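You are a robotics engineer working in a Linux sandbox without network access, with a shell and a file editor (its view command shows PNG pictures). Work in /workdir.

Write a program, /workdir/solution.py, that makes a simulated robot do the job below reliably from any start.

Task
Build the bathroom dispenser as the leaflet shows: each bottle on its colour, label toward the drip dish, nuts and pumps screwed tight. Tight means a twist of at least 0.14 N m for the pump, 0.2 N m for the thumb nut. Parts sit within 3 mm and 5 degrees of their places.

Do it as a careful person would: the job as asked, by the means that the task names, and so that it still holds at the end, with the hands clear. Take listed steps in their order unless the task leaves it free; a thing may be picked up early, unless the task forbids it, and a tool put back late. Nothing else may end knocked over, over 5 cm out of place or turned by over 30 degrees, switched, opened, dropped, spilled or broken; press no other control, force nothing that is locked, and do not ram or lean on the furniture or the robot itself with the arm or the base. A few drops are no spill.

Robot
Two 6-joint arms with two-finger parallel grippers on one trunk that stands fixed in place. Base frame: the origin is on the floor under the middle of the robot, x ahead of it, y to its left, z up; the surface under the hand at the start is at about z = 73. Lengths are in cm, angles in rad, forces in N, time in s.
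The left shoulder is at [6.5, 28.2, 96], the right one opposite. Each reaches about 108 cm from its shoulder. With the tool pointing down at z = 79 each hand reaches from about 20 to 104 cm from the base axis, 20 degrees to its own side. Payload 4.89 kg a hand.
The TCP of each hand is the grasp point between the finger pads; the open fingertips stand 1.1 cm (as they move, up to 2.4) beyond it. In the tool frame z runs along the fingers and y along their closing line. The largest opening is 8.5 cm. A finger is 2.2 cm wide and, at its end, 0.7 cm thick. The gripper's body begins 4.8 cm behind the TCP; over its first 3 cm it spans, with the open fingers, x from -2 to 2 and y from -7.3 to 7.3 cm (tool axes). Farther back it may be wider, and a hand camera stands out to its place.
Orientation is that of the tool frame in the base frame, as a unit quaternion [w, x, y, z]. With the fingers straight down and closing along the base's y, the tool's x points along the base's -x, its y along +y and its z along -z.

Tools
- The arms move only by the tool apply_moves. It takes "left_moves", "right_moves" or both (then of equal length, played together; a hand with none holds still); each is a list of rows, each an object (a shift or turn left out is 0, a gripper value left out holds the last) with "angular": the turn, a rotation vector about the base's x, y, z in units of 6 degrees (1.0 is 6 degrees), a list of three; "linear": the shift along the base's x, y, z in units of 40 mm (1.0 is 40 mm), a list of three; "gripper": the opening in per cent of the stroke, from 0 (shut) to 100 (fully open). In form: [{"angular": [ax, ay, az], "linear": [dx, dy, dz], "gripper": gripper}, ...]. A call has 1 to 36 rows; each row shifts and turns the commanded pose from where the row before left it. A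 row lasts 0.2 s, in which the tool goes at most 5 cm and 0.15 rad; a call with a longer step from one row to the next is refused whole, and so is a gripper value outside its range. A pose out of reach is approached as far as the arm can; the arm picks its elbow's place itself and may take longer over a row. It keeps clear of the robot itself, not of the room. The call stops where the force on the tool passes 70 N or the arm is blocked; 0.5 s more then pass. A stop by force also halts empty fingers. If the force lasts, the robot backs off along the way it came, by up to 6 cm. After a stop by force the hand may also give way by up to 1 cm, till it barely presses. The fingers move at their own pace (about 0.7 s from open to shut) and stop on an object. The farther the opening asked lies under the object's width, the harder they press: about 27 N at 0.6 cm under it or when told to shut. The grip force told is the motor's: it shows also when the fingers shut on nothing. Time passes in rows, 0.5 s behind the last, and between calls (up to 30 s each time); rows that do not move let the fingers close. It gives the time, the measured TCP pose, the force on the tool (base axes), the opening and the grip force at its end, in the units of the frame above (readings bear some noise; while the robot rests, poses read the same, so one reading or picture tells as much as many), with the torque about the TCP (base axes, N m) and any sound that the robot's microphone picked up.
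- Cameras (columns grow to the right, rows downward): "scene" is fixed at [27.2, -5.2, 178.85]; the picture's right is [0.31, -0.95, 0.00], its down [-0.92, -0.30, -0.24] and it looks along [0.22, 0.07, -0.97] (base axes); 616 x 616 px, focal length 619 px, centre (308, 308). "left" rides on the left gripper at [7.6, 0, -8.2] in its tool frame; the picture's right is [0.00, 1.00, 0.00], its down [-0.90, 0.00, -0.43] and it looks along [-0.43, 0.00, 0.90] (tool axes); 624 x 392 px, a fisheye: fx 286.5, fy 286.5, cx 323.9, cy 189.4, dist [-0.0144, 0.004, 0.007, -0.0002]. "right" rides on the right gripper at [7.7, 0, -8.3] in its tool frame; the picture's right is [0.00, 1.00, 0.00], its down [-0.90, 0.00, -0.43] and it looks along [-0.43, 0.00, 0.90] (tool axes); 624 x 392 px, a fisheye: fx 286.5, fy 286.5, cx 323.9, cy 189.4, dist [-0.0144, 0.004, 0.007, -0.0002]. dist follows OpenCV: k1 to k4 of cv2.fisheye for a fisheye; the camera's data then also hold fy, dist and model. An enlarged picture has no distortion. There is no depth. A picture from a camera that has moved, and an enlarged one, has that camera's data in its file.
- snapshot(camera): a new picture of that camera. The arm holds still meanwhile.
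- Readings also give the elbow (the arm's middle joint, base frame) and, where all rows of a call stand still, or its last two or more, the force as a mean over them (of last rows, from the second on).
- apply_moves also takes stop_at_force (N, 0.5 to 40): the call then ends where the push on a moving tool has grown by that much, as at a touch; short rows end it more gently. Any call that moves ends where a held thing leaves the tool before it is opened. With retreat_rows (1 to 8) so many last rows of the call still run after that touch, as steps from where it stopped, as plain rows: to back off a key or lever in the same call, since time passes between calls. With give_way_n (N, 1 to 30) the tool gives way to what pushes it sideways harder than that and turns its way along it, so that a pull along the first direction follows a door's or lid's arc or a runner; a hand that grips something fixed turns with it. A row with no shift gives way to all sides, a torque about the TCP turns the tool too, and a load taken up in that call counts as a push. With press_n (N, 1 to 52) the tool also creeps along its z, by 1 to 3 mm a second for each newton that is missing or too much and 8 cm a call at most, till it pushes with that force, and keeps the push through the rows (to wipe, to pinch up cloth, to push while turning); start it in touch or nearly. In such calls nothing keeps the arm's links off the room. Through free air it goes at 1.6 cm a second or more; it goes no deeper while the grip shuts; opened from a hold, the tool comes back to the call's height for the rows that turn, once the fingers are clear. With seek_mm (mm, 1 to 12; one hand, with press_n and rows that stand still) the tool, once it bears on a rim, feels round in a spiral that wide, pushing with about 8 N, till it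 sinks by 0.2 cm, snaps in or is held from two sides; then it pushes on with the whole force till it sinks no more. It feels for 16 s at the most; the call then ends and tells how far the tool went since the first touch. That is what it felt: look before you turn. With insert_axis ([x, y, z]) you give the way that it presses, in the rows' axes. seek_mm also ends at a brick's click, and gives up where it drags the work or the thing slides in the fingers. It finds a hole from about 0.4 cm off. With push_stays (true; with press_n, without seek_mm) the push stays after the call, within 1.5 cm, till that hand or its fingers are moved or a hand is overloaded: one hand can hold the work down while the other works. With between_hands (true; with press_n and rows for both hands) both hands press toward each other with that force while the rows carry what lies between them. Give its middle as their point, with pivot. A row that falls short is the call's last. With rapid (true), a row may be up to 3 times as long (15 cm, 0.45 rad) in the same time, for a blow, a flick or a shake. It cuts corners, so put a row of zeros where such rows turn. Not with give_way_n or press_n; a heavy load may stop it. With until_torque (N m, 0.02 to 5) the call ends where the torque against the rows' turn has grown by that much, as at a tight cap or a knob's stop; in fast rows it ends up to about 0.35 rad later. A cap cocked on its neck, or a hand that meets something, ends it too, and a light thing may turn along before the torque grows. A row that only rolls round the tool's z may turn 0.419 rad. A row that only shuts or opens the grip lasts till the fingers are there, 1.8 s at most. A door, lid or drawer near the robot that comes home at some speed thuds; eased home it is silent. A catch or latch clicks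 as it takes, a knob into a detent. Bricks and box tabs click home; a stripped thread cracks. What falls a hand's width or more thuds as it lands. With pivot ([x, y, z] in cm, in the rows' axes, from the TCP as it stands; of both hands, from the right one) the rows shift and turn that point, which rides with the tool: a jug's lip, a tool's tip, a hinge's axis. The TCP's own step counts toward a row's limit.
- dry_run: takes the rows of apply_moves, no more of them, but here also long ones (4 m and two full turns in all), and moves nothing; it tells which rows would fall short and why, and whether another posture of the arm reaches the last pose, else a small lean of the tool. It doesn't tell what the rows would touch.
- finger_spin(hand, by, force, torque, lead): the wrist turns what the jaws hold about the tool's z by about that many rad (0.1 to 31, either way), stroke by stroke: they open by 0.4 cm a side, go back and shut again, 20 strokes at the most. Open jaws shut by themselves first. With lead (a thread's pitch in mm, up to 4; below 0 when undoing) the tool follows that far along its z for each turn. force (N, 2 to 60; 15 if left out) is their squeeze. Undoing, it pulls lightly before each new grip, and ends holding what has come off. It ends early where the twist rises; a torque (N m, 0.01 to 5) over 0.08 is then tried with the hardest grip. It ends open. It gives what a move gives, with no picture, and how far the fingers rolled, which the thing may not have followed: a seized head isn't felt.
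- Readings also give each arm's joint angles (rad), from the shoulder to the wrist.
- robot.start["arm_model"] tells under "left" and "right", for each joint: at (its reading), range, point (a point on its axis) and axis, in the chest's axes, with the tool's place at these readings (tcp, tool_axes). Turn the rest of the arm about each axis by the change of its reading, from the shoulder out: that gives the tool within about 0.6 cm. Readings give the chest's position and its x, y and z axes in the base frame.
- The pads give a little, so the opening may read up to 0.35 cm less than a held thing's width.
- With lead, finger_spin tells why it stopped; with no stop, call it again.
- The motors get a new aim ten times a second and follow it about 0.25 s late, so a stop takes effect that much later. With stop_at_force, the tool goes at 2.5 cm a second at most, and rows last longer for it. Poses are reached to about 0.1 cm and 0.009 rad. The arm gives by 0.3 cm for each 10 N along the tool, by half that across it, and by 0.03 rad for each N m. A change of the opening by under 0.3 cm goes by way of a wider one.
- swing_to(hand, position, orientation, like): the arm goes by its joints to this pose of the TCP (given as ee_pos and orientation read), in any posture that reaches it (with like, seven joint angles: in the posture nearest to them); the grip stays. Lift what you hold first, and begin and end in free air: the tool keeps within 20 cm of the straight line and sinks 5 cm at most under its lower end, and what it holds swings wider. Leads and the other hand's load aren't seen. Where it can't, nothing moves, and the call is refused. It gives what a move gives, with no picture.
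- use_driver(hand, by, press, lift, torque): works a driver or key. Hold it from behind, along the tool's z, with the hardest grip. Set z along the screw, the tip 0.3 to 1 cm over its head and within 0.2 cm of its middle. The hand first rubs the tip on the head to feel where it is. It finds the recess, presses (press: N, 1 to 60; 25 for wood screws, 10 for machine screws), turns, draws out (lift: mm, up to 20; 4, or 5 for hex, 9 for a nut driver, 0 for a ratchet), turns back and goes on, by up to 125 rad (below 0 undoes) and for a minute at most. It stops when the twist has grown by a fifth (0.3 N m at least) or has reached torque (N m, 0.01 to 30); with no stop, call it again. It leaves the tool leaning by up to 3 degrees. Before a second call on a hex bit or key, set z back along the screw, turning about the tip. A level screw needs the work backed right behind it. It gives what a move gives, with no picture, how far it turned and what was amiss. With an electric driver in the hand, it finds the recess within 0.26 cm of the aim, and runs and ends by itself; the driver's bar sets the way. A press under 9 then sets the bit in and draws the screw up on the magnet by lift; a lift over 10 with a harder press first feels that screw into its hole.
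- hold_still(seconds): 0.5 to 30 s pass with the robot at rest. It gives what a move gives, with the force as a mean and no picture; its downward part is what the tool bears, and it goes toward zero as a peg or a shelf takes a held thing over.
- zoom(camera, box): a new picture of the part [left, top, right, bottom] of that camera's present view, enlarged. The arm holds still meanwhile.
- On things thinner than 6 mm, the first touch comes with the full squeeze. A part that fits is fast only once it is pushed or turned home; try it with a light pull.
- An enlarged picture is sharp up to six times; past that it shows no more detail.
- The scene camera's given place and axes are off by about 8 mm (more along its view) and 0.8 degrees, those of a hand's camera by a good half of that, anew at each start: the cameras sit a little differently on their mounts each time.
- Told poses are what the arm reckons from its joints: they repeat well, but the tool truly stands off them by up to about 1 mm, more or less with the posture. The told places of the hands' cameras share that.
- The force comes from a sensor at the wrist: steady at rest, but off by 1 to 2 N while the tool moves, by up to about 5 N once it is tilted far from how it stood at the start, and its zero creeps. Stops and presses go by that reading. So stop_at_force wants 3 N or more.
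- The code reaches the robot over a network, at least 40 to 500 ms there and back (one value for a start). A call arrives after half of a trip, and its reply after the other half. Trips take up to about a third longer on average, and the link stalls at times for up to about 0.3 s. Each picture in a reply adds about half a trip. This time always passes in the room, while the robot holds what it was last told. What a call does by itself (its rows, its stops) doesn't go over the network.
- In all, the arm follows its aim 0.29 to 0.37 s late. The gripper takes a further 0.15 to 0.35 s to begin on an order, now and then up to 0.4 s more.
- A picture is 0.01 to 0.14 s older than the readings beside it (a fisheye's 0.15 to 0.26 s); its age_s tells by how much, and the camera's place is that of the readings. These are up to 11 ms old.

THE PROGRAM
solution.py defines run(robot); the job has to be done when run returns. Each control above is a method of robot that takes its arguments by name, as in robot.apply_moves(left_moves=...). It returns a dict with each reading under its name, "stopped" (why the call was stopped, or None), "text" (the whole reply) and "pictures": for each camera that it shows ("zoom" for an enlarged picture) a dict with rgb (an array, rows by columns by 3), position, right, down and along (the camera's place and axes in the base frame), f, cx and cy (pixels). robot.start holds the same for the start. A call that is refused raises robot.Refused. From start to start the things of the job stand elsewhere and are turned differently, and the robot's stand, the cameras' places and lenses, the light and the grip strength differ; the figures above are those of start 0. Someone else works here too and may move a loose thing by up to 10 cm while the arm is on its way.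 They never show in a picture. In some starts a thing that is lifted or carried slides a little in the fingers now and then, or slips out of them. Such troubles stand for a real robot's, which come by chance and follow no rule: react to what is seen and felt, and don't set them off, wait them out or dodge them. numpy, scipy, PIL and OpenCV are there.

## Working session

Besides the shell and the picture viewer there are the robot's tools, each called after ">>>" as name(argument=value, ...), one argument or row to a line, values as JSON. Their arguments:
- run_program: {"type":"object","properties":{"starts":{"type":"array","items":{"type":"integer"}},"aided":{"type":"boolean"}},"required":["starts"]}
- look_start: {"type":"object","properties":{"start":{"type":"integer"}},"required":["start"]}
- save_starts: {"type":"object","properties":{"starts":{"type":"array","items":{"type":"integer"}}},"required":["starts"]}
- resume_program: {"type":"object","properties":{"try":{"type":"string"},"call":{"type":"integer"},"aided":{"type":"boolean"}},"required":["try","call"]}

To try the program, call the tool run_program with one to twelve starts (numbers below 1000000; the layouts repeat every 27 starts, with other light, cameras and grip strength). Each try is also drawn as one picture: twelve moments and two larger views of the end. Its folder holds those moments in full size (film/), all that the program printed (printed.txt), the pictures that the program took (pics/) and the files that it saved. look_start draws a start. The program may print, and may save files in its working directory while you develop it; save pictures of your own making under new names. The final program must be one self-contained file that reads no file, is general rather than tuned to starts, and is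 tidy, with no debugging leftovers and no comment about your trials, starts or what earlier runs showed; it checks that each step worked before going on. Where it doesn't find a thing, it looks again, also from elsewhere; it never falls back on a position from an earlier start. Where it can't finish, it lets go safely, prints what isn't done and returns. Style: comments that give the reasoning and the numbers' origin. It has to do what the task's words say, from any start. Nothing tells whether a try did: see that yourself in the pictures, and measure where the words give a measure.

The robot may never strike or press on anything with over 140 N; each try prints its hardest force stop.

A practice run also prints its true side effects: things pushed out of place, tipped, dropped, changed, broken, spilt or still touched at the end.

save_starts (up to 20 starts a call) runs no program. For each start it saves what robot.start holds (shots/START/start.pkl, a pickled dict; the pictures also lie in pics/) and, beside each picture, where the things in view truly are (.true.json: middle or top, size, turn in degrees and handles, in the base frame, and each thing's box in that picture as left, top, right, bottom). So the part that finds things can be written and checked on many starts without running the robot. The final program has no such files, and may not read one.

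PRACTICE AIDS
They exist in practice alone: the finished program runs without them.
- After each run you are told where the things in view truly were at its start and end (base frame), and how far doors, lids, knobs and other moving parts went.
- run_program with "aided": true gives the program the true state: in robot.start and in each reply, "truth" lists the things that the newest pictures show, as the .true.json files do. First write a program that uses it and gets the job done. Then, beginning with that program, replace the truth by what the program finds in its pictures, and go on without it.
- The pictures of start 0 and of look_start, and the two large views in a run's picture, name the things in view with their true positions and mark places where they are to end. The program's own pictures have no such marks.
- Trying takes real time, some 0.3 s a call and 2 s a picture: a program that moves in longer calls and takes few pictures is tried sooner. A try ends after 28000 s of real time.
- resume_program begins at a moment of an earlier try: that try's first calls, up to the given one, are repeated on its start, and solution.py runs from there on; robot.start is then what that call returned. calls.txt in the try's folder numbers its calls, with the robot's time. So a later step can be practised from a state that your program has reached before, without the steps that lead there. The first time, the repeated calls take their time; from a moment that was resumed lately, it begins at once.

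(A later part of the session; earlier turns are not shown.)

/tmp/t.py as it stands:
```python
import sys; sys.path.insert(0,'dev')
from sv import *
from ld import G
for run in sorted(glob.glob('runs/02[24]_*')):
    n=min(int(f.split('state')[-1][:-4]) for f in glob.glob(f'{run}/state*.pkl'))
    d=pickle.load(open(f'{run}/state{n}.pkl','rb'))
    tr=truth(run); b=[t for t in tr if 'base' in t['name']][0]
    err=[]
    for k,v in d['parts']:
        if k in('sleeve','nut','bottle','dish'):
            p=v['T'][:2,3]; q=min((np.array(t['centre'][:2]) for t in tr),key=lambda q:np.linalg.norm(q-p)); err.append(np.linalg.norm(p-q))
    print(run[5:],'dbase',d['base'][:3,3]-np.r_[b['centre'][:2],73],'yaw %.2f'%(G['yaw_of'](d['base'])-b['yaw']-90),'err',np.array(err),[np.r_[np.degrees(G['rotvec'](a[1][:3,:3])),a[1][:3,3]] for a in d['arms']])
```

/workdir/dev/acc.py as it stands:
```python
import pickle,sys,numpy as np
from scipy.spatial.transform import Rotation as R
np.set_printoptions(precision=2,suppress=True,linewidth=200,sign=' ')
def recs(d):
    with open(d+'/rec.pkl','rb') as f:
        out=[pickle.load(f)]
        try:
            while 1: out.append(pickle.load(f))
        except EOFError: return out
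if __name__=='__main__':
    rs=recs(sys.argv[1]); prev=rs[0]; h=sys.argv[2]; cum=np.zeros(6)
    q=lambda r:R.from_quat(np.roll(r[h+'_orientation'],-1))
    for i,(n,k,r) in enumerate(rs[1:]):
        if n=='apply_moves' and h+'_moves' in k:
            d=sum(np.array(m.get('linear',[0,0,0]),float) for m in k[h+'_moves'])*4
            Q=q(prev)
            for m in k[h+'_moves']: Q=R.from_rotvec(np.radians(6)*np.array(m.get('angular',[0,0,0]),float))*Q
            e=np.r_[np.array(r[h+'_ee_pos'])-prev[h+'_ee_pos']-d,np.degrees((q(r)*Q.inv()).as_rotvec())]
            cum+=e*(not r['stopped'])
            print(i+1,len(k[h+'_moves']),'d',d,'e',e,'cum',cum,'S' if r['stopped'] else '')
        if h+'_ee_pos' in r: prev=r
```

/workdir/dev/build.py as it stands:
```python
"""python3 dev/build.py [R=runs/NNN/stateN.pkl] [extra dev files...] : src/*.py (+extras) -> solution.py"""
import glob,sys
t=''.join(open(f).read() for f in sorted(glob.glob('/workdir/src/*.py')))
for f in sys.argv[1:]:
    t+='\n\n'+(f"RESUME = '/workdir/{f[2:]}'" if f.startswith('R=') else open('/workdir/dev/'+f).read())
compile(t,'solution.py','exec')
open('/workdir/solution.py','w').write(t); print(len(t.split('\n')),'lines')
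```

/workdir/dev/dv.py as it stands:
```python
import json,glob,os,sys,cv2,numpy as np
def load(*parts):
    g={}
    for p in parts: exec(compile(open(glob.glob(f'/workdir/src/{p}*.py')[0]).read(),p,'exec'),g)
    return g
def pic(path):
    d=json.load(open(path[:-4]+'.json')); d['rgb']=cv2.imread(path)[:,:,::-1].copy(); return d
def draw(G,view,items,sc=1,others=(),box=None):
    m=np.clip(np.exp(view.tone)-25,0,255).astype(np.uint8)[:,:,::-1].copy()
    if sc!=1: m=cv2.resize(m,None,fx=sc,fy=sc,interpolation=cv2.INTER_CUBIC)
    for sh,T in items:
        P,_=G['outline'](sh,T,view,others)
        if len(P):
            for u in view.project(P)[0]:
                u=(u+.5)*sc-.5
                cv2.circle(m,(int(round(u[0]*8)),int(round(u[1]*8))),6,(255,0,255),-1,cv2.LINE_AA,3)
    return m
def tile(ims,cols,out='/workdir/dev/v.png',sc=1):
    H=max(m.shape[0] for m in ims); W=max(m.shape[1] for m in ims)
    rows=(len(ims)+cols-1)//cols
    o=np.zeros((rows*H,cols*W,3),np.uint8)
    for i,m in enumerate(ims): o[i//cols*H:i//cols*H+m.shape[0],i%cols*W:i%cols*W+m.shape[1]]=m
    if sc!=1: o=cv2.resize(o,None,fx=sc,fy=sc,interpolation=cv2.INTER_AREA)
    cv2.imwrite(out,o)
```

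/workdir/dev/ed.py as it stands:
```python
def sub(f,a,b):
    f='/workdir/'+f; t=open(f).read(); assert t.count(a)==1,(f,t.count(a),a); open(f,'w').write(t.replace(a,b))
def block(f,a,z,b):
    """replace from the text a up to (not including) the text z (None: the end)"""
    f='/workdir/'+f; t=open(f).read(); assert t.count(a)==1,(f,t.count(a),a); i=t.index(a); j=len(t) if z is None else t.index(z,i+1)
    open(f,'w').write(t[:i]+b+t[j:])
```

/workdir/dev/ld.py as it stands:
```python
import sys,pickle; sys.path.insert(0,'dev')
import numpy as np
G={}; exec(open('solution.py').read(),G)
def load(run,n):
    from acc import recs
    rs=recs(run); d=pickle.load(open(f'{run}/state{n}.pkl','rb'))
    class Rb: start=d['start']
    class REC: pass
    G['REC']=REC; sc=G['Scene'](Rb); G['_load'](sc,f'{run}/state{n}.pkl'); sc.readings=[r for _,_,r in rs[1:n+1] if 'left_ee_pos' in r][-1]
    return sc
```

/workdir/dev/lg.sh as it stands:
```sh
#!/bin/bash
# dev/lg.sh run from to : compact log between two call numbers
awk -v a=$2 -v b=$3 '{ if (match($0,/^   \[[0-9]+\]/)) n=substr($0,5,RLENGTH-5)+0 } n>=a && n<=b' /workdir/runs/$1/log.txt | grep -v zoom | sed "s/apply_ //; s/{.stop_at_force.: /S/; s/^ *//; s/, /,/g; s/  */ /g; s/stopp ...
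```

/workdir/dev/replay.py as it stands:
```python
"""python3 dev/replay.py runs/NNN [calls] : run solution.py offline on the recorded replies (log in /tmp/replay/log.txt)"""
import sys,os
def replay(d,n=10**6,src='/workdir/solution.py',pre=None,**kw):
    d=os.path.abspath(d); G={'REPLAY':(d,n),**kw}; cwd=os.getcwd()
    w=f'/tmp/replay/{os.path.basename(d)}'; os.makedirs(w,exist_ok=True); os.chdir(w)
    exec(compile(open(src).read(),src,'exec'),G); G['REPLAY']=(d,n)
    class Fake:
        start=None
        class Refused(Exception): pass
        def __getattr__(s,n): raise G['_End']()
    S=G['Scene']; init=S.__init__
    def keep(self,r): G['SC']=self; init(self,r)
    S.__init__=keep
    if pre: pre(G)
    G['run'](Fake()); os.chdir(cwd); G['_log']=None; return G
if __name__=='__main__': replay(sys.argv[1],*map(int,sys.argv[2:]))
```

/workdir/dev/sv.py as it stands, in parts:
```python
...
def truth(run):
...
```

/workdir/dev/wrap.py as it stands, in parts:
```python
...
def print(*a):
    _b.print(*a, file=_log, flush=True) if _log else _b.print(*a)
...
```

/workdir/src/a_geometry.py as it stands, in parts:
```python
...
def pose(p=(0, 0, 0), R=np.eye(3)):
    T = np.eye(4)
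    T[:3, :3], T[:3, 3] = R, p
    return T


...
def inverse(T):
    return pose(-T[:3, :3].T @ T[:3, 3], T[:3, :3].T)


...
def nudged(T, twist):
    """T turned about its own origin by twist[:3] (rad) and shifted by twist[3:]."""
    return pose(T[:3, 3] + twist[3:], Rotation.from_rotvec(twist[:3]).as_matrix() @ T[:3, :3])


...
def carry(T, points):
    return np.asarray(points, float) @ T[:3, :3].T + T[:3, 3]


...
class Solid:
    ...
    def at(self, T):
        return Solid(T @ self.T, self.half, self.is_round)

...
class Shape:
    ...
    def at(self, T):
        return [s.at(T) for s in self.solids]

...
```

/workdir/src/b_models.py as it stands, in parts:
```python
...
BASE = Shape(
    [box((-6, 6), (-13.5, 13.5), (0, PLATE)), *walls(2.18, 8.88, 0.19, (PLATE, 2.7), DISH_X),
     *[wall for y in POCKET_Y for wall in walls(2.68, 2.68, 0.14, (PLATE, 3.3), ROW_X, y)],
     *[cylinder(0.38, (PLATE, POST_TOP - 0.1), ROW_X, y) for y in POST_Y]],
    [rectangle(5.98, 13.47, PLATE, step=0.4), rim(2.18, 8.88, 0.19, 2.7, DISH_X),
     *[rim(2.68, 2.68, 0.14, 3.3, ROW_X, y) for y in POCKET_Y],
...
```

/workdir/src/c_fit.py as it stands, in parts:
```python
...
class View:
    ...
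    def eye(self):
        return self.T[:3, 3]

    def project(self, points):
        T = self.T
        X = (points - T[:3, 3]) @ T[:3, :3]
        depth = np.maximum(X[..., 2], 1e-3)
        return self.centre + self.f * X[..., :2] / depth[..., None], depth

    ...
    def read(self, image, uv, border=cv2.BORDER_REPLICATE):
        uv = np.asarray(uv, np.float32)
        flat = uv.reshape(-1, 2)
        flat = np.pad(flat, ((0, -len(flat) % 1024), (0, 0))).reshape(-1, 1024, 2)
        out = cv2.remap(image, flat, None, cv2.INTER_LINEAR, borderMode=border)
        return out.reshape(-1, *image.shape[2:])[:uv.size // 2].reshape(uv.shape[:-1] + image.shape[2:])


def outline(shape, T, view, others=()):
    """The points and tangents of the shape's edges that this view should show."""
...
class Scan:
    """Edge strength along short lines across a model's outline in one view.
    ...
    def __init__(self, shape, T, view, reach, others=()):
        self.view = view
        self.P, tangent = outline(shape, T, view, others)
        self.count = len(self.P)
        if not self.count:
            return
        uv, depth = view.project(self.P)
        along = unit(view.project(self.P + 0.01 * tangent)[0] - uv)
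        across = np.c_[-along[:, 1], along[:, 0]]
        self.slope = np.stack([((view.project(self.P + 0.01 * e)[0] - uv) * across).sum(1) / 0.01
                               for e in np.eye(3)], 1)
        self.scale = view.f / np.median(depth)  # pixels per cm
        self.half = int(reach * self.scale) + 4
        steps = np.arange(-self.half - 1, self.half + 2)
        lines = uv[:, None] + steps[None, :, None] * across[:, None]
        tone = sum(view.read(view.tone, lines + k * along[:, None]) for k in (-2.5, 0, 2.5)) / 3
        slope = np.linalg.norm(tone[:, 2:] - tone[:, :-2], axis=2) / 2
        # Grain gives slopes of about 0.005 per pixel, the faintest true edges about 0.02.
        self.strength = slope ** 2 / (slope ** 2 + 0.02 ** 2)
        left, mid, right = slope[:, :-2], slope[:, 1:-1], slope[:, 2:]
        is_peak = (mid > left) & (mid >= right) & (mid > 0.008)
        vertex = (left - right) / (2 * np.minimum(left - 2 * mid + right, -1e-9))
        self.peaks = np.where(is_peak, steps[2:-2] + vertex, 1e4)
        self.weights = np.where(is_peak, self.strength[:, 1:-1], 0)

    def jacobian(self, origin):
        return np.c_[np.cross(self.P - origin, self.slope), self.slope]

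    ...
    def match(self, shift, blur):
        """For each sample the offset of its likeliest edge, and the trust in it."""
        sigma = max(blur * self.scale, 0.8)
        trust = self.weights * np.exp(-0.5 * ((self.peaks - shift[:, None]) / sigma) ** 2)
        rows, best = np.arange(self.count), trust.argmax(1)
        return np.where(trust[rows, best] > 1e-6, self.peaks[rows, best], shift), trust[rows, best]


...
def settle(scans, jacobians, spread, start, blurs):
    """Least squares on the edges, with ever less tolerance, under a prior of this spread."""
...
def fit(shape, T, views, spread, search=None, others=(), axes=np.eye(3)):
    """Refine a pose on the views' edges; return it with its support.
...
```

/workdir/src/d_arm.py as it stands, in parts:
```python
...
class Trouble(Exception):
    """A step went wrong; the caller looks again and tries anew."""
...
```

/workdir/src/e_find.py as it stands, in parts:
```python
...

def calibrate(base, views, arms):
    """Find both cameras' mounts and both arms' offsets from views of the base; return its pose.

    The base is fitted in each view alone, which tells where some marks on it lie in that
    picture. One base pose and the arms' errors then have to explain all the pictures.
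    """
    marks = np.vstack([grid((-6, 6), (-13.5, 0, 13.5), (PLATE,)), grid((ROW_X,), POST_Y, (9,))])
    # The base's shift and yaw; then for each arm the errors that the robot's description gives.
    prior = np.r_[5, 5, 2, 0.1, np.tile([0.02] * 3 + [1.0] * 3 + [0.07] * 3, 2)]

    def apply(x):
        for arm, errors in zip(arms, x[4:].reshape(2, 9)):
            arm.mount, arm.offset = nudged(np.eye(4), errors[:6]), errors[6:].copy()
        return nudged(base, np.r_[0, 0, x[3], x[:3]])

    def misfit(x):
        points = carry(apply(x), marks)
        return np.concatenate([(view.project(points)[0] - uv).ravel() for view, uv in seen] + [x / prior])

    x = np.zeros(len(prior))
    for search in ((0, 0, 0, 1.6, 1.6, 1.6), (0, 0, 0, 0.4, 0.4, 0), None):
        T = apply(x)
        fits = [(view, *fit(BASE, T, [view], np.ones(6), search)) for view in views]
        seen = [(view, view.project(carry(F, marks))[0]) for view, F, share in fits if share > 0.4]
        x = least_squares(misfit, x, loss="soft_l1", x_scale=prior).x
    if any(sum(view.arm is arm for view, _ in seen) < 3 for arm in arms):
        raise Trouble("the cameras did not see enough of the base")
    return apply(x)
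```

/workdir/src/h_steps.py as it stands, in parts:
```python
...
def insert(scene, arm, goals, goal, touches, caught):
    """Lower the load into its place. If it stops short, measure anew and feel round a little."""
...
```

```bash
cd /workdir && sed -i 's/^def recs(d):/def recs(d,n=10**9):/; s/while 1: out.append/while len(out)<=n: out.append/; s/        except EOFError: return out/        except EOFError: pass\n        return out/' dev/acc.py && sed -i "s/^    print(run\[5:\],'dbase'.*/    print(run[5:],'dbase',d['base'][:3,3]-np.r_[b['centre'][:2],73],'yaw %.2f'%(G['yaw_of'](d['base'])-b['yaw']-90),'err %.2f %.2f'%(np.mean(err),max(err)),*[np.r_[np.degrees(G['rotvec'](a[1][:3,:3])),a[1][:3,3]] for a in d['arms']])/" /tmp/t.py && python3 /tmp/t.py; python3 - <<'EOF'
import json
for n in (0,6):
    d=json.load(open(f'/workdir/shots/{n}/pics/000_left.json')); print(d)
EOF
```

```text
022_start0 dbase [-0.04 -0.01 -0.16] yaw -0.31 err 0.12 0.23 [-0.7  -0.36  0.44  0.32 -0.02 -1.1 ] [ 0.13  0.25  0.51  0.33 -0.21 -0.91]
022_start1 dbase [ 0.   -0.02  0.04] yaw 0.17 err 0.06 0.11 [-0.05 -0.42  0.04  0.43 -0.17 -0.04] [-0.45 -0.06  0.21 -0.22 -0.44 -0.01]
022_start5 dbase [-0.06 -0.07 -0.05] yaw -0.25 err 0.14 0.21 [-0.09 -0.36  0.04 -0.74  0.45  0.38] [-0.15  0.13  0.26  0.06 -0.33 -0.04]
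022_start8 dbase [ 0.06 -0.   -0.02] yaw -0.24 err 0.10 0.19 [-0.52  0.21  0.18 -0.2  -0.14 -0.91] [-0.1  -0.19  0.17 -0.11 -0.26 -0.71]
024_start10 dbase [ 0.    0.08 -0.1 ] yaw -0.38 err 0.16 0.25 [-0.54 -0.67  0.3   0.34 -0.13  0.31] [-0.22 -0.12  0.47 -0.5   0.09 -0.03]
024_start12 dbase [ 0.05  0.06  0.03] yaw 0.10 err 0.09 0.13 [ 0.19  0.37 -0.05  0.2  -0.22  0.08] [ 0.09 -0.17  0.48  0.02 -0.07 -1.  ]
024_start14 dbase [ 0.02 -0.11 -0.1 ] yaw -0.63 err 0.29 0.36 [ 0.3  -0.13  0.65  0.27 -0.61 -0.04] [-0.18 -0.2   0.12  0.   -0.18  0.49]
024_start18 dbase [-0.01  0.01 -0.02] yaw 0.17 err 0.06 0.08 [-0.56  0.23 -0.23  0.23 -0.44  0.07] [-0.26 -0.27  0.07 -0.21 -0.47 -0.48]
024_start20 dbase [-0.06  0.05 -0.04] yaw 0.03 err 0.10 0.15 [-0.02  0.21  0.12  0.4   0.34 -0.17] [-0.01  0.19  0.11 -0.36 -0.4   0.18]
024_start24 dbase [ 0.02  0.09 -0.01] yaw -0.20 err 0.11 0.24 [-0.35  0.03  0.37  0.07 -0.49  0.22] [ 0.04 -0.7   0.07  0.11 -0.44  0.6 ]
024_start26 dbase [ 0.02  0.03 -0.01] yaw -0.17 err 0.08 0.16 [-0.61 -0.08  0.45 -0.47 -0.02  0.59] [ 0.04 -0.45  0.17  0.09  0.06  0.  ]
024_start3 dbase [ 0.04  0.07 -0.06] yaw -0.24 err 0.08 0.11 [-0.26  0.45 -0.25  0.06 -0.14  1.02] [-0.1  -0.16  0.27  0.26 -0.22 -0.  ]
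024_start6 dbase [ 0.02 -0.08 -0.22] yaw -0.84 err 0.34 0.39 [-0.15 -0.26  0.46  0.41 -0.34 -0.11] [-0.1   0.35  0.5  -0.25  0.37 -0.54]
024_start9 dbase [ 0.01  0.1  -0.08] yaw -0.16 err 0.13 0.20 [-0.18 -0.2   0.31 -0.02  0.1  -0.08] [-0.44 -0.12 -0.34  0.37 -0.12 -0.67]
{'position': [47.36, 30.62, 112.48], 'right': [0.0001, 1.0, -0.0004], 'down': [0.9027, 0.0002, 0.4302], 'along': [0.4302, -0.0005, -0.9027], 'f': 286.5, 'cx': 323.9, 'cy': 189.4, 'fy': 286.5, 'dist': [-0.0144, 0.004, 0.007, -0.0002], 'model': 'fisheye', 'age_s': 0.207}
{'position': [50.36, 18.84, 115.36], 'right': [0.002, 1.0, -0.0012], 'down': [0.9026, -0.0014, 0.4304], 'along': [0.4304, -0.002, -0.9026], 'f': 286.5, 'cx': 323.9, 'cy': 189.4, 'fy': 286.5, 'dist': [-0.0144, 0.004, 0.007, -0.0002], 'model': 'fisheye', 'age_s': 0.205}
```

```bash
cd /workdir && cat > dev/cal.py <<'EOF'
import sys; sys.path.insert(0,'dev')
from sv import *
from scipy.optimize import least_squares
def grab(run):
    def pre(G):
        def cal(base,views,arms):
            G['CAL']=(base,sys._getframe(1).f_locals['close'],sys._getframe(1).f_locals['wide']); raise G['_End']()
        G['calibrate']=cal; G['VERBOSE']=0
    import io,contextlib
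    with contextlib.redirect_stdout(io.StringIO()): G=replay(run,46,pre=pre)
    G['fit']=G['_fit']
    return G
RUNS=sorted(glob.glob('runs/02[24]_*'))
EOF
cat > /tmp/t.py <<'EOF'
import sys; sys.path.insert(0,'dev')
from cal import *
import dv
G=grab('runs/024_start6'); base,close,wide=G['CAL']
dv.tile([dv.draw(G,v,[(G['BASE'],base)]) for v in close+wide],6,sc=0.4)
EOF
python3 /tmp/t.py
```

```text
(no output)
```

View /workdir/dev/v.png

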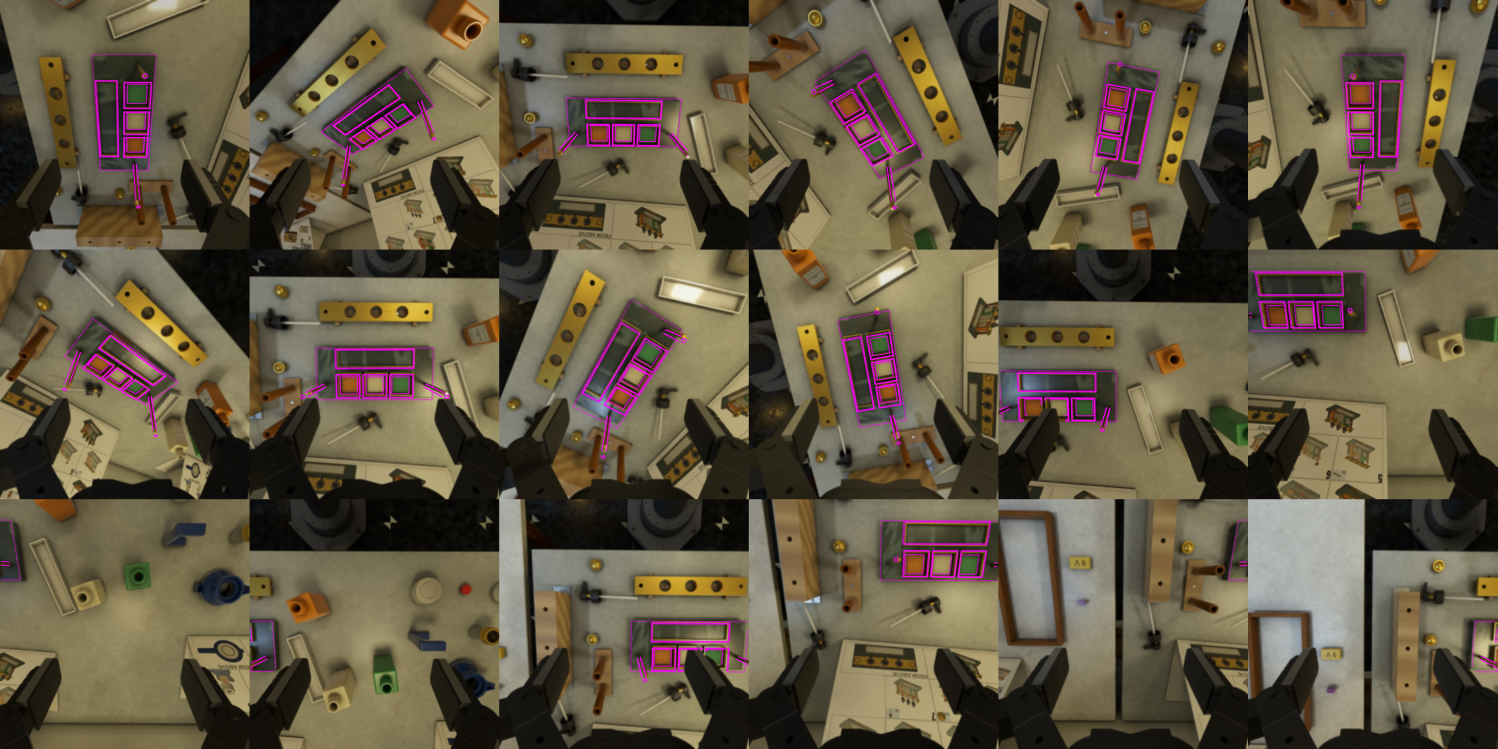

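```bash
cd /workdir && cat > /tmp/t.py <<'EOF'
import sys; sys.path.insert(0,'dev')
from cal import *
SRC='''
def adjust(base, views, arms, fs=0.0, nz=(0.001,0.05), parts=(), rounds=((0.15,0.08),(0.05,0.03))):
    """joint"""
    n=4+20+6*len(views)+3*len(parts)
    spread=np.r_[0.05,1,1,1,np.tile([0.012]*3+[0.7]*3+[0.07]*3+[fs+1e-7],2),np.tile([nz[0]]*3+[nz[1]]*3,len(views)),np.tile([.05,.5,.5],len(parts))]
    things=[[BASE,base]]+[[p.shape,p.T] for p in parts]
    for blurs in rounds:
        scans,Js=[],[]
        for i,view in enumerate(views):
            for k,(shape,T) in enumerate(things):
                others=[s for j,(sh,U) in enumerate(things) if j!=k for s in sh.at(U)]
                scan=Scan(shape,T,view,0.7,others)
                if scan.count<30: continue
                J=np.zeros((scan.count,n)); own=scan.jacobian(T[:3,3])
                if k==0: J[:,:4]=own[:,2:]
                else:
                    o=24+6*len(views)+3*(k-1); J[:,o:o+3]=own[:,2:5]; J[:,3]=own[:,5]
                cam=-scan.jacobian(view.eye); a=4+10*arms.index(view.arm)
                J[:,a:a+6]=cam@np.kron(np.eye(2),view.told[:3,:3]); J[:,a+6:a+9]=cam[:,3:]
                d=scan.P-view.eye; z=view.T[:3,2]; J[:,a+9]=(scan.slope*(d-np.outer(d@z,z))).sum(1)
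                J[:,24+6*i:30+6*i]=cam
                scans.append(scan); Js.append(J)
        x=settle(scans,Js,spread,np.zeros(n),blurs)
        things[0][1]=nudged(things[0][1],np.r_[0,0,x[:4]])
        for k,t in enumerate(things[1:]):
            o=24+6*len(views)+3*k; t[1]=nudged(t[1],np.r_[0,0,x[o:o+3],x[3]])
        for arm,e in zip(arms,x[4:24].reshape(2,10)):
            arm.mount=nudged(arm.mount,e[:6]); arm.offset=arm.offset+e[6:9]
            for v in views:
                if v.arm is arm: v.f*=1+e[9]
    return things[0][1],x[24:24+6*len(views)].reshape(-1,6),[t[1] for t in things[1:]]
'''
for run in RUNS[int(sys.argv[1])::2]:
    G=grab(run); base,close,wide=G['CAL']; arms=G['SC'].arms; exec(open('src/e_find.py').read()+SRC,G)
    b=[t for t in truth(run) if 'base' in t['name']][0]
    def rep(T): return '%s %5.2f'%(T[:3,3]-np.r_[b['centre'][:2],73],G['yaw_of'](T)-b['yaw']-90)
    out=run[5:].ljust(12)
    T=G['calibrate'](base,close,arms); out+=' | '+rep(T); keep=[(a.mount,a.offset) for a in arms]; f0=[v.f for v in close+wide]
    for fs in (0,0.01):
        for a,(m,o) in zip(arms,keep): a.mount,a.offset=m,o
        F,nu,_=G['adjust'](T,close+wide,list(arms),fs); out+=' | '+rep(F)+' nu %.2f %.2f'%(np.degrees(nu[:10,:3].std()),nu[:10,3:].std())
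    print(out,'f',np.array([close[0].f/f0[0]-1,close[-1].f/f0[9]-1])*100,flush=True)
EOF
(python3 /tmp/t.py 0 > /tmp/a.txt 2>&1 & python3 /tmp/t.py 1 > /tmp/b.txt 2>&1; wait); cat /tmp/a.txt /tmp/b.txt
```

```text
022_start0   | [-0.04 -0.01 -0.16] -0.31 | [-0.04  0.02 -0.01] -0.00 nu 0.01 0.02 | [-0.04  0.02 -0.01] -0.00 nu 0.01 0.02 f [-0.22 -0.35]
022_start5   | [-0.06 -0.07 -0.05] -0.25 | [-0.05 -0.05 -0.01] -0.01 nu 0.01 0.01 | [-0.05 -0.05 -0.01] -0.01 nu 0.01 0.01 f [-0.3  -0.27]
024_start10  | [ 0.    0.08 -0.1 ] -0.38 | [ 0.01  0.09 -0.07] -0.01 nu 0.01 0.01 | [ 0.01  0.09 -0.07] -0.01 nu 0.01 0.01 f [-0.42 -0.2 ]
024_start14  | [ 0.02 -0.11 -0.1 ] -0.63 | [ 0.02 -0.1   0.02] -0.33 nu 0.02 0.02 | [ 0.02 -0.1   0.02] -0.34 nu 0.02 0.02 f [-0.18 -0.77]
024_start20  | [-0.06  0.05 -0.04]  0.03 | [-0.06  0.05  0.02]  0.01 nu 0.01 0.01 | [-0.06  0.05  0.02]  0.01 nu 0.01 0.01 f [-0.36 -0.31]
024_start26  | [ 0.02  0.03 -0.01] -0.17 | [ 0.03  0.04  0.04]  0.02 nu 0.01 0.01 | [ 0.03  0.04  0.05]  0.02 nu 0.01 0.01 f [-0.13 -0.43]
024_start6   | [ 0.02 -0.08 -0.22] -0.84 | [ 0.02 -0.07 -0.13] -0.70 nu 0.01 0.02 | [ 0.02 -0.07 -0.13] -0.69 nu 0.01 0.02 f [-0.01 -0.17]
022_start1   | [ 0.   -0.02  0.04]  0.17 | [ 0.   -0.01  0.06]  0.01 nu 0.01 0.01 | [ 0.   -0.01  0.06]  0.01 nu 0.01 0.01 f [-0.29 -0.34]
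022_start8   | [ 0.06 -0.   -0.02] -0.24 | [ 0.06  0.02  0.05]  0.03 nu 0.01 0.02 | [ 0.06  0.01  0.05]  0.03 nu 0.01 0.01 f [-0.19 -0.48]
024_start12  | [ 0.05  0.06  0.03]  0.10 | [ 0.06  0.06  0.03]  0.01 nu 0.01 0.01 | [ 0.05  0.06  0.03]  0.01 nu 0.01 0.01 f [-0.16 -0.4 ]
024_start18  | [-0.01  0.01 -0.02]  0.17 | [ 0.    0.01  0.  ]  0.05 nu 0.01 0.01 | [ 0.    0.01  0.01]  0.05 nu 0.01 0.01 f [-0.17 -0.46]
024_start24  | [ 0.02  0.09 -0.01] -0.20 | [ 0.02  0.09  0.07]  0.05 nu 0.01 0.02 | [ 0.02  0.09  0.07]  0.05 nu 0.01 0.02 f [-0.25 -0.26]
024_start3   | [ 0.04  0.07 -0.06] -0.24 | [ 0.04  0.08 -0.03]  0.04 nu 0.01 0.01 | [ 0.04  0.08 -0.04]  0.04 nu 0.01 0.01 f [-0.26 -0.34]
024_start9   | [ 0.01  0.1  -0.08] -0.16 | [ 0.02  0.11 -0.  ] -0.04 nu 0.01 0.01 | [ 0.02  0.11 -0.  ] -0.04 nu 0.01 0.01 f [-0.32 -0.35]
```

```bash
cd /workdir && cat > /tmp/e.py <<'EOF'
import sys; sys.path.insert(0,'dev')
from ed import *
block('src/e_find.py','def calibrate(base, views, arms):',None,'''def calibrate(base, views, arms):
    """Find both cameras' mounts and both arms' offsets from views of the base; return its pose.

    The base is fitted in each view alone, which tells where the points of its outline lie in
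    that picture. One base pose and the arms' errors then have to explain all the pictures.
    """
    # The base's shift and yaw; then for each arm the errors that the robot's description gives.
    prior = np.r_[5, 5, 2, 0.1, np.tile([0.02] * 3 + [1.0] * 3 + [0.07] * 3, 2)]

    def apply(x):
        for arm, errors in zip(arms, x[4:].reshape(2, 9)):
            arm.mount, arm.offset = nudged(np.eye(4), errors[:6]), errors[6:].copy()
        return nudged(base, np.r_[0, 0, x[3], x[:3]])

    def misfit(x):
        T = apply(x)
        return np.concatenate([(view.project(carry(T, marks))[0] - uv).ravel() for view, marks, uv in seen]
                              + [x / prior])

    x = np.zeros(len(prior))
    for search in ((0, 0, 0, 1.6, 1.6, 1.6), (0, 0, 0, 0.6, 0.6, 0), (0, 0, 0, 0.4, 0.4, 0), None):
        T, seen = apply(x), []
        for view in views:
            F, share = fit(BASE, T, [view], np.ones(6), search)
            points = outline(BASE, F, view)[0][::40]
            if share > 0.4 and len(points) > 10:
                seen.append((view, carry(inverse(F), points), view.project(points)[0]))
        x = least_squares(misfit, x, loss="soft_l1", x_scale=prior).x
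    if any(sum(view.arm is arm for view, _, _ in seen) < 4 for arm in arms):
        raise Trouble("the cameras did not see enough of the base")
    return apply(x)
''')
EOF
python3 /tmp/e.py; python3 - <<'EOF'
t=open('/tmp/t.py').read()
t=t.replace("G['calibrate'](base,close,arms)","G['calibrate'](base,close+wide,arms)").replace("for fs in (0,0.01)","for fs in (0,)")
open('/tmp/t.py','w').write(t)
EOF
time (python3 /tmp/t.py 0 > /tmp/a.txt 2>&1 & python3 /tmp/t.py 1 > /tmp/b.txt 2>&1; wait); cat /tmp/a.txt /tmp/b.txt
```

```text
022_start0   | [-0.05  0.02 -0.09]  0.01 | [-0.04  0.04  0.03] -0.02 nu 0.01 0.02 f [-0. -0.]
022_start5   | [-0.06 -0.07 -0.03] -0.04 | [-0.05 -0.05 -0.01] -0.02 nu 0.01 0.01 f [-0. -0.]
024_start10  | [ 0.    0.09 -0.12]  0.00 | [ 0.01  0.09 -0.08] -0.02 nu 0.01 0.01 f [-0. -0.]
024_start14  | [ 0.02 -0.12 -0.1 ]  0.03 | [ 0.03 -0.1  -0.07] -0.04 nu 0.02 0.02 f [-0. -0.]
024_start20  | [-0.07  0.06 -0.02] -0.01 | [-0.06  0.05  0.02]  0.01 nu 0.01 0.01 f [-0. -0.]
024_start26  | [ 0.03  0.03 -0.01]  0.05 | [ 0.03  0.04  0.04]  0.02 nu 0.01 0.01 f [-0. -0.]
024_start6   | [ 0.02 -0.07 -0.2 ]  0.21 | [ 0.02 -0.05 -0.16]  0.05 nu 0.01 0.02 f [-0. -0.]
022_start1   | [ 0.   -0.02  0.03]  0.03 | [ 0.   -0.01  0.06]  0.01 nu 0.01 0.01 f [-0. -0.]
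022_start8   | [ 0.05  0.    0.05]  0.09 | [ 0.06  0.01  0.04]  0.04 nu 0.01 0.02 f [-0. -0.]
024_start12  | [ 0.05  0.05 -0.01]  0.01 | [ 0.06  0.06  0.03]  0.01 nu 0.01 0.01 f [-0. -0.]
024_start18  | [-0.    0.01 -0.06]  0.06 | [ 0.    0.01  0.  ]  0.05 nu 0.01 0.01 f [-0. -0.]
024_start24  | [ 0.01  0.09  0.  ] -0.01 | [ 0.02  0.09  0.07]  0.04 nu 0.01 0.02 f [-0. -0.]
024_start3   | [ 0.04  0.07 -0.06]  0.02 | [ 0.04  0.08 -0.03]  0.03 nu 0.01 0.01 f [-0. -0.]
024_start9   | [ 0.01  0.1  -0.08]  0.02 | [ 0.02  0.11 -0.01] -0.04 nu 0.01 0.01 f [-0. -0.]
real	1m51.200s
user	3m18.645s
sys	0m10.509s
```

```bash
cd /workdir && python3 dev/build.py wrap.py && cat > /tmp/t.py <<'EOF'
import sys; sys.path.insert(0,'dev')
from cal import *
for run in ('runs/024_start6','runs/024_start14'):
    G=grab(run); base,close,wide=G['CAL']; arms=G['SC'].arms; exec(open('src/e_find.py').read(),G)
    T=G['calibrate'](base,close+wide,arms); print(T[:3,3],[(a.offset,a.mount[:3,3]) for a in arms])
    for v in close+wide:
        F,s=G['fit'](G['BASE'],T,[v],np.ones(6),(0,0,0,.4,.4,.4))
        print(v.arm.name[0],len(G['outline'](G['BASE'],F,v)[0]),'%.2f'%s,(F-T)[:3,3],np.degrees(G['rotvec'](F[:3,:3]@T[:3,:3].T)))
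EOF
python3 /tmp/t.py
```

```text
2219 lines
[66.02 -9.07 72.8 ] [(array([-0.02,  0.04, -0.06]), array([ 0.29, -0.38, -0.18])), (array([ 0.02, -0.04,  0.06]), array([-0.48,  0.31, -0.56]))]
l 1315 0.69 [0.   0.02 0.07] [-0.13  0.24 -0.07]
l 1291 0.63 [-0.06 -0.03  0.02] [-0.22  0.29 -0.05]
l 1406 0.62 [-0.03  0.04  0.07] [ 0.11 -0.06 -0.05]
l 1418 0.65 [ 0.03  0.01 -0.05] [ 0.07 -0.15 -0.13]
l 1330 0.63 [-0.01 -0.02  0.17] [-0.4   0.09 -0.11]
r 1315 0.55 [ 0.02 -0.01 -0.05] [ 0.21 -0.05  0.1 ]
r 1291 0.59 [ 0.24  0.12 -0.33] [ 0.   -0.67  0.26]
r 1399 0.56 [0.   0.03 0.14] [ 0.39 -0.19  0.11]
r 1416 0.55 [-0.02 -0.02  0.08] [-0.25 -0.19  0.07]
r 1329 0.57 [-0.05 -0.01  0.11] [ 0.02 -0.    0.13]
l 1160 0.64 [-0.02  0.03 -0.01] [-0.09 -0.16 -0.2 ]
l 1187 0.72 [ 0.03 -0.02  0.01] [ 0.07 -0.19 -0.14]
l 72 0.94 [ 0.15  0.05 -0.08] [ 0.05 -0.47  0.11]
l 166 0.73 [ 0.19 -0.41 -0.49] [-0.77  0.09 -0.12]
r 1051 0.56 [-0.02  0.06 -0.23] [ 0.53 -0.78 -0.08]
r 1189 0.62 [0.08 0.03 0.1 ] [-0.27 -0.54  0.14]
r 70 0.82 [-0.2   0.11 -0.4 ] [-0.01  0.41  0.43]
r 180 0.66 [ 0.31  0.57 -0.86] [-0.25 -0.78 -0.54]
[61.02 -4.12 72.9 ] [(array([ 0.06,  0.04, -0.07]), array([ 0.19, -0.6 , -0.1 ])), (array([-0.06, -0.04,  0.07]), array([-0.24, -0.2 ,  0.46]))]
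l 1315 0.69 [0.01 0.03 0.1 ] [ 0.03  0.08 -0.03]
l 1291 0.63 [-0.05  0.02  0.02] [-0.04  0.31  0.01]
l 1418 0.68 [0.   0.02 0.02] [ 0.1  -0.17 -0.08]
l 1404 0.65 [ 0.01  0.02 -0.04] [ 0.04  0.   -0.05]
l 1331 0.64 [ 0.01 -0.02  0.16] [-0.48  0.1  -0.02]
r 1315 0.55 [ 0.03  0.23 -0.13] [-0.3   0.02 -0.03]
r 1292 0.59 [ 0.1   0.05 -0.31] [ 0.01 -0.27  0.21]
r 1418 0.56 [-0.02  0.01  0.07] [ 0.35 -0.28  0.01]
r 1395 0.56 [-0.    0.02  0.07] [-0.08 -0.25  0.12]
r 1329 0.57 [ 0.05 -0.01  0.16] [-0.08 -0.12  0.08]
l 1221 0.64 [-0.04 -0.01 -0.03] [-0.04  0.02 -0.17]
l 1186 0.70 [ 0.04 -0.02  0.02] [ 0.13 -0.13 -0.09]
l 74 0.94 [ 0.06  0.03 -0.12] [-0.05 -0.3   0.14]
l 134 0.70 [-0.02 -0.06 -0.12] [-0.24  0.41 -0.03]
r 1127 0.54 [-0.07  0.    0.38] [ 0.31 -0.46  0.12]
r 1174 0.62 [ 0.08 -0.02  0.13] [-0.17 -0.82  0.11]
r 56 0.88 [-0.16  0.16 -0.33] [-0.01  0.07 -0.01]
r 82 0.84 [ 0.15  0.31 -0.32] [ 0.04 -0.69 -0.05]
```

```bash
cd /workdir && cat > /tmp/t.py <<'EOF'
import sys; sys.path.insert(0,'dev')
from cal import *
import dv
ims=[]
for run in ('runs/024_start6',):
    G=grab(run); base,close,wide=G['CAL']; arms=G['SC'].arms; exec(open('src/e_find.py').read(),G)
    T=G['calibrate'](base,close+wide,arms)
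    for v in (close[6],close[1]):
        F,s=G['fit'](G['BASE'],T,[v],np.ones(6),(0,0,0,.4,.4,.4))
        ims+= [dv.draw(G,v,[(G['BASE'],U)],2)[330:900,250:1000] for U in (T,F)]
dv.tile(ims,2)
EOF
python3 /tmp/t.py; dev/lg.sh 024_start6 20 32 170
```

```text
[21] 37s l n9 p[76.95,27.77,105.89] F[-0.8,-1.0,-0.4] Tz-0.02 op8.51/0.1 
[23] 39s l n7 p[60.97,27.77,104.44] F[-0.4,-0.5,0.2] Tz-0.04 op8.51/0.0 
[25] 43s l n15 p[57.52,21.09,110.51] F[-1.6,1.2,-0.9] Tz0.09 op8.51/0.0 
[26] 46s r n10 p[65.93,-16.95,101.25] F[-0.2,-0.1,-0.1] Tz0.0 op8.51/0.1 
[28] 49s r n11 p[52.46,-20.61,103.06] F[0.2,-0.3,-0.4] Tz0.01 op8.51/0.2 
[30] 52s r n11 p[66.85,-9.29,104.45] F[-0.3,-0.2,-0.7] Tz-0.02 op8.51/0.0 
[32] 56s r n12 p[63.2,-4.58,101.82] F[0.2,-0.2,-0.2] Tz0.01 op8.51/0.1 
```

View /workdir/dev/v.png

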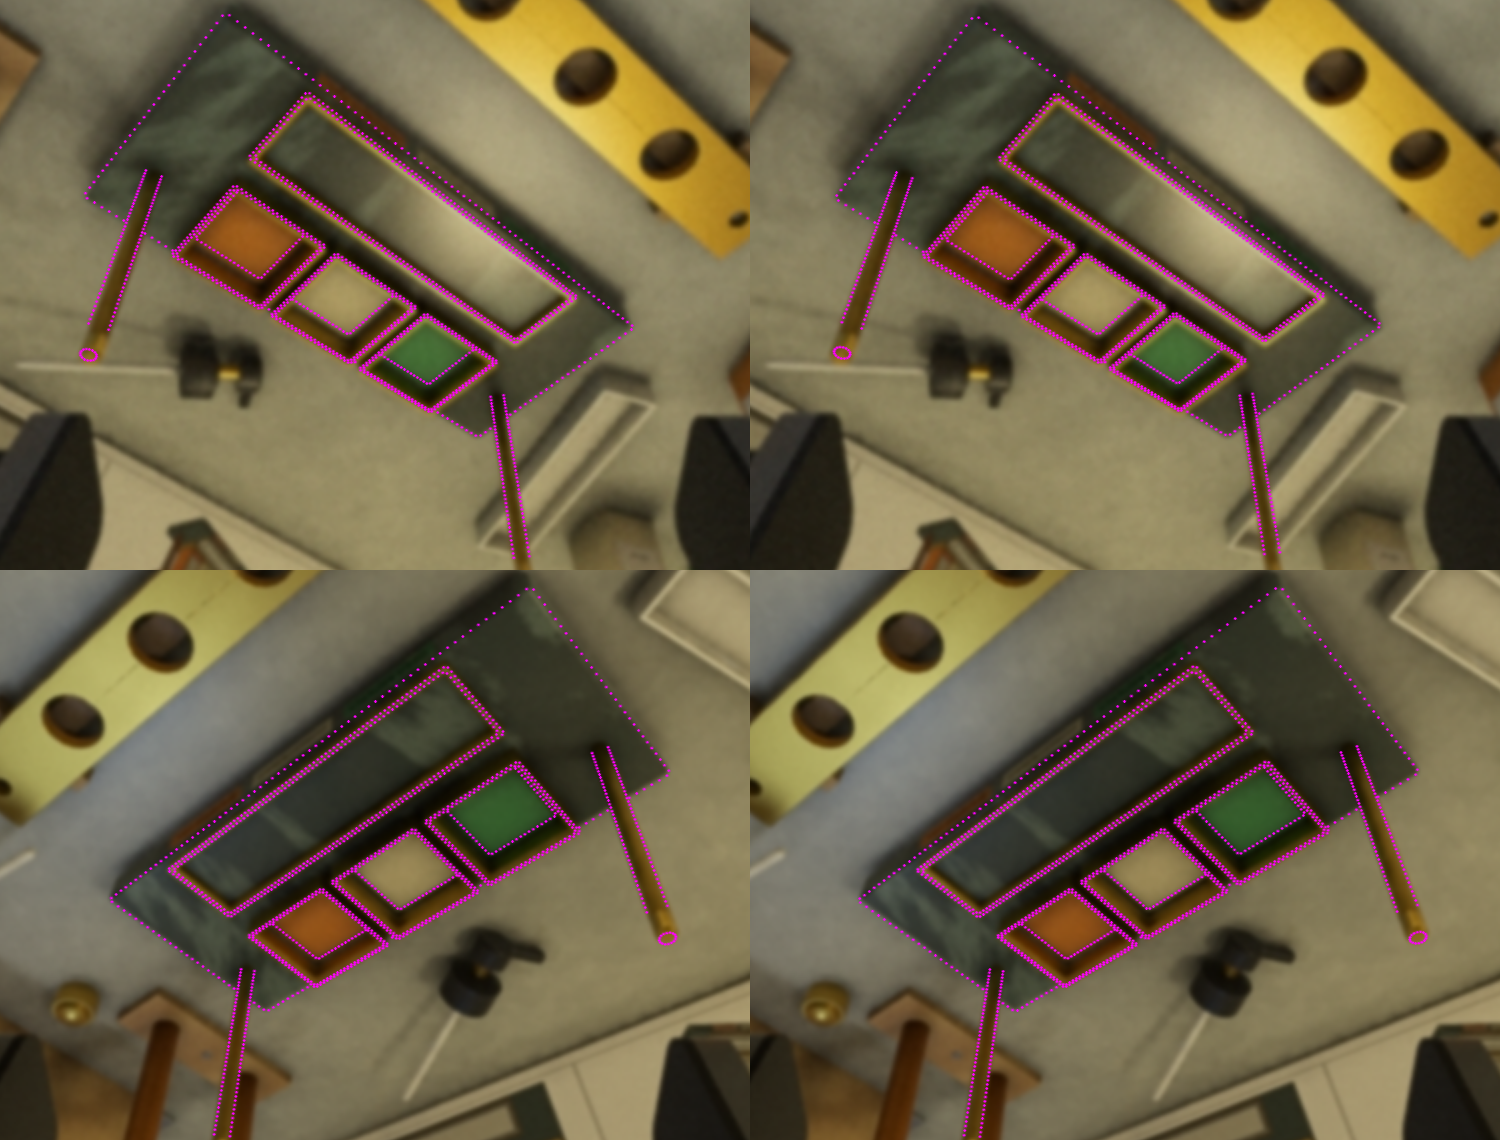

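```bash
cd /workdir && cat > /tmp/e.py <<'EOF'
import sys; sys.path.insert(0,'dev')
from ed import *
sub('src/c_fit.py',"        across = np.c_[-along[:, 1], along[:, 0]]\n","        self.across = across = np.c_[-along[:, 1], along[:, 0]]\n")
block('src/e_find.py','def calibrate(base, views, arms):',None,'''def calibrate(base, views, arms):
    """Find both cameras' mounts and both arms' offsets from views of the base; return its pose.

    The base is fitted in each view alone, which tells which edges of that picture are its
    outline. One base pose and the arms' errors then have to explain all these edges.
    """
    # The base's shift and yaw; then for each arm the errors that the robot's description gives.
    prior = np.r_[5, 5, 2, 0.1, np.tile([0.02] * 3 + [1.0] * 3 + [0.07] * 3, 2)]

    def apply(x):
        for arm, errors in zip(arms, x[4:].reshape(2, 9)):
            arm.mount, arm.offset = nudged(np.eye(4), errors[:6]), errors[6:].copy()
        return nudged(base, np.r_[0, 0, x[3], x[:3]])

    def misfit(x):
        T = apply(x)
        return np.concatenate([((view.project(carry(T, marks))[0] - uv) * weights).sum(1)
                               for view, marks, uv, weights in seen] + [x / prior])

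    x = np.zeros(len(prior))
    for search in ((0, 0, 0, 1.6, 1.6, 1.6), (0, 0, 0, 0.6, 0.6, 0), (0, 0, 0, 0.4, 0.4, 0), None):
        T, seen = apply(x), []
        for view in views:
            F, share = fit(BASE, T, [view], np.ones(6), search)
            scan = Scan(BASE, F, view, 0.2)
            if share > 0.4 and scan.count > 400:
                offset, trust = scan.match(np.zeros(scan.count), 0.05)
                # Neighbouring samples share their errors, so each counts as 4 px off.
                seen.append((view, carry(inverse(F), scan.P), view.project(scan.P)[0] + offset[:, None] * scan.across,
                             np.sqrt(trust)[:, None] * scan.across / 4))
        x = least_squares(misfit, x, loss="soft_l1", x_scale=prior).x
    if any(sum(view.arm is arm for view, *_ in seen) < 4 for arm in arms):
        raise Trouble("the cameras did not see enough of the base")
    return apply(x)
''')
EOF
python3 /tmp/e.py; python3 dev/build.py wrap.py; cat > /tmp/t.py <<'EOF'
import sys; sys.path.insert(0,'dev')
from cal import *
for run in RUNS[int(sys.argv[1])::2]:
    G=grab(run); base,close,wide=G['CAL']; arms=G['SC'].arms; exec(open('src/e_find.py').read(),G)
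    b=[t for t in truth(run) if 'base' in t['name']][0]
    def rep(T): return '%s %5.2f'%(T[:3,3]-np.r_[b['centre'][:2],73],G['yaw_of'](T)-b['yaw']-90)
    t=time.process_time(); T=G['calibrate'](base,close+wide,arms); print(run[5:].ljust(12),rep(T),'%.1f s'%(time.process_time()-t),arms[0].offset,flush=True)
EOF
time (python3 /tmp/t.py 0 > /tmp/a.txt 2>&1 & python3 /tmp/t.py 1 > /tmp/b.txt 2>&1; wait); cat /tmp/a.txt /tmp/b.txt
```

```text
2222 lines
022_start0   [-0.05  0.02 -0.08]  0.00 13.6 s [-0.01 -0.07 -0.04]
022_start5   [-0.06 -0.07 -0.02] -0.03 13.5 s [ 0.06 -0.01 -0.02]
024_start10  [ 0.01  0.09 -0.09]  0.01 13.7 s [-0.02  0.07 -0.01]
024_start14  [ 0.03 -0.14 -0.14]  0.07 13.6 s [ 0.07  0.01 -0.09]
024_start20  [-0.06  0.06 -0.01]  0.01 12.2 s [ 0.04 -0.03  0.02]
024_start26  [ 0.03  0.03  0.  ]  0.06 11.9 s [-0.03 -0.04  0.03]
024_start6   [ 0.02 -0.06 -0.2 ]  0.21 11.8 s [-0.02  0.05 -0.05]
022_start1   [ 0.   -0.02  0.04]  0.02 12.6 s [ 0.03 -0.02 -0.  ]
022_start8   [ 0.05  0.01  0.05]  0.09 12.3 s [ 0.   -0.1  -0.01]
024_start12  [ 0.05  0.05  0.01]  0.01 12.6 s [-0.04  0.03  0.02]
024_start18  [-0.    0.01 -0.03]  0.06 12.2 s [ 0.02  0.03  0.01]
024_start24  [ 0.02  0.09  0.02] -0.01 12.9 s [ 0.02 -0.07 -0.05]
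024_start3   [ 0.04  0.08 -0.05]  0.02 12.7 s [-0.09  0.01 -0.06]
024_start9   [ 0.02  0.1  -0.06]  0.02 11.4 s [-0.06 -0.02 -0.04]
real	1m53.358s
user	3m24.620s
sys	0m11.570s
```

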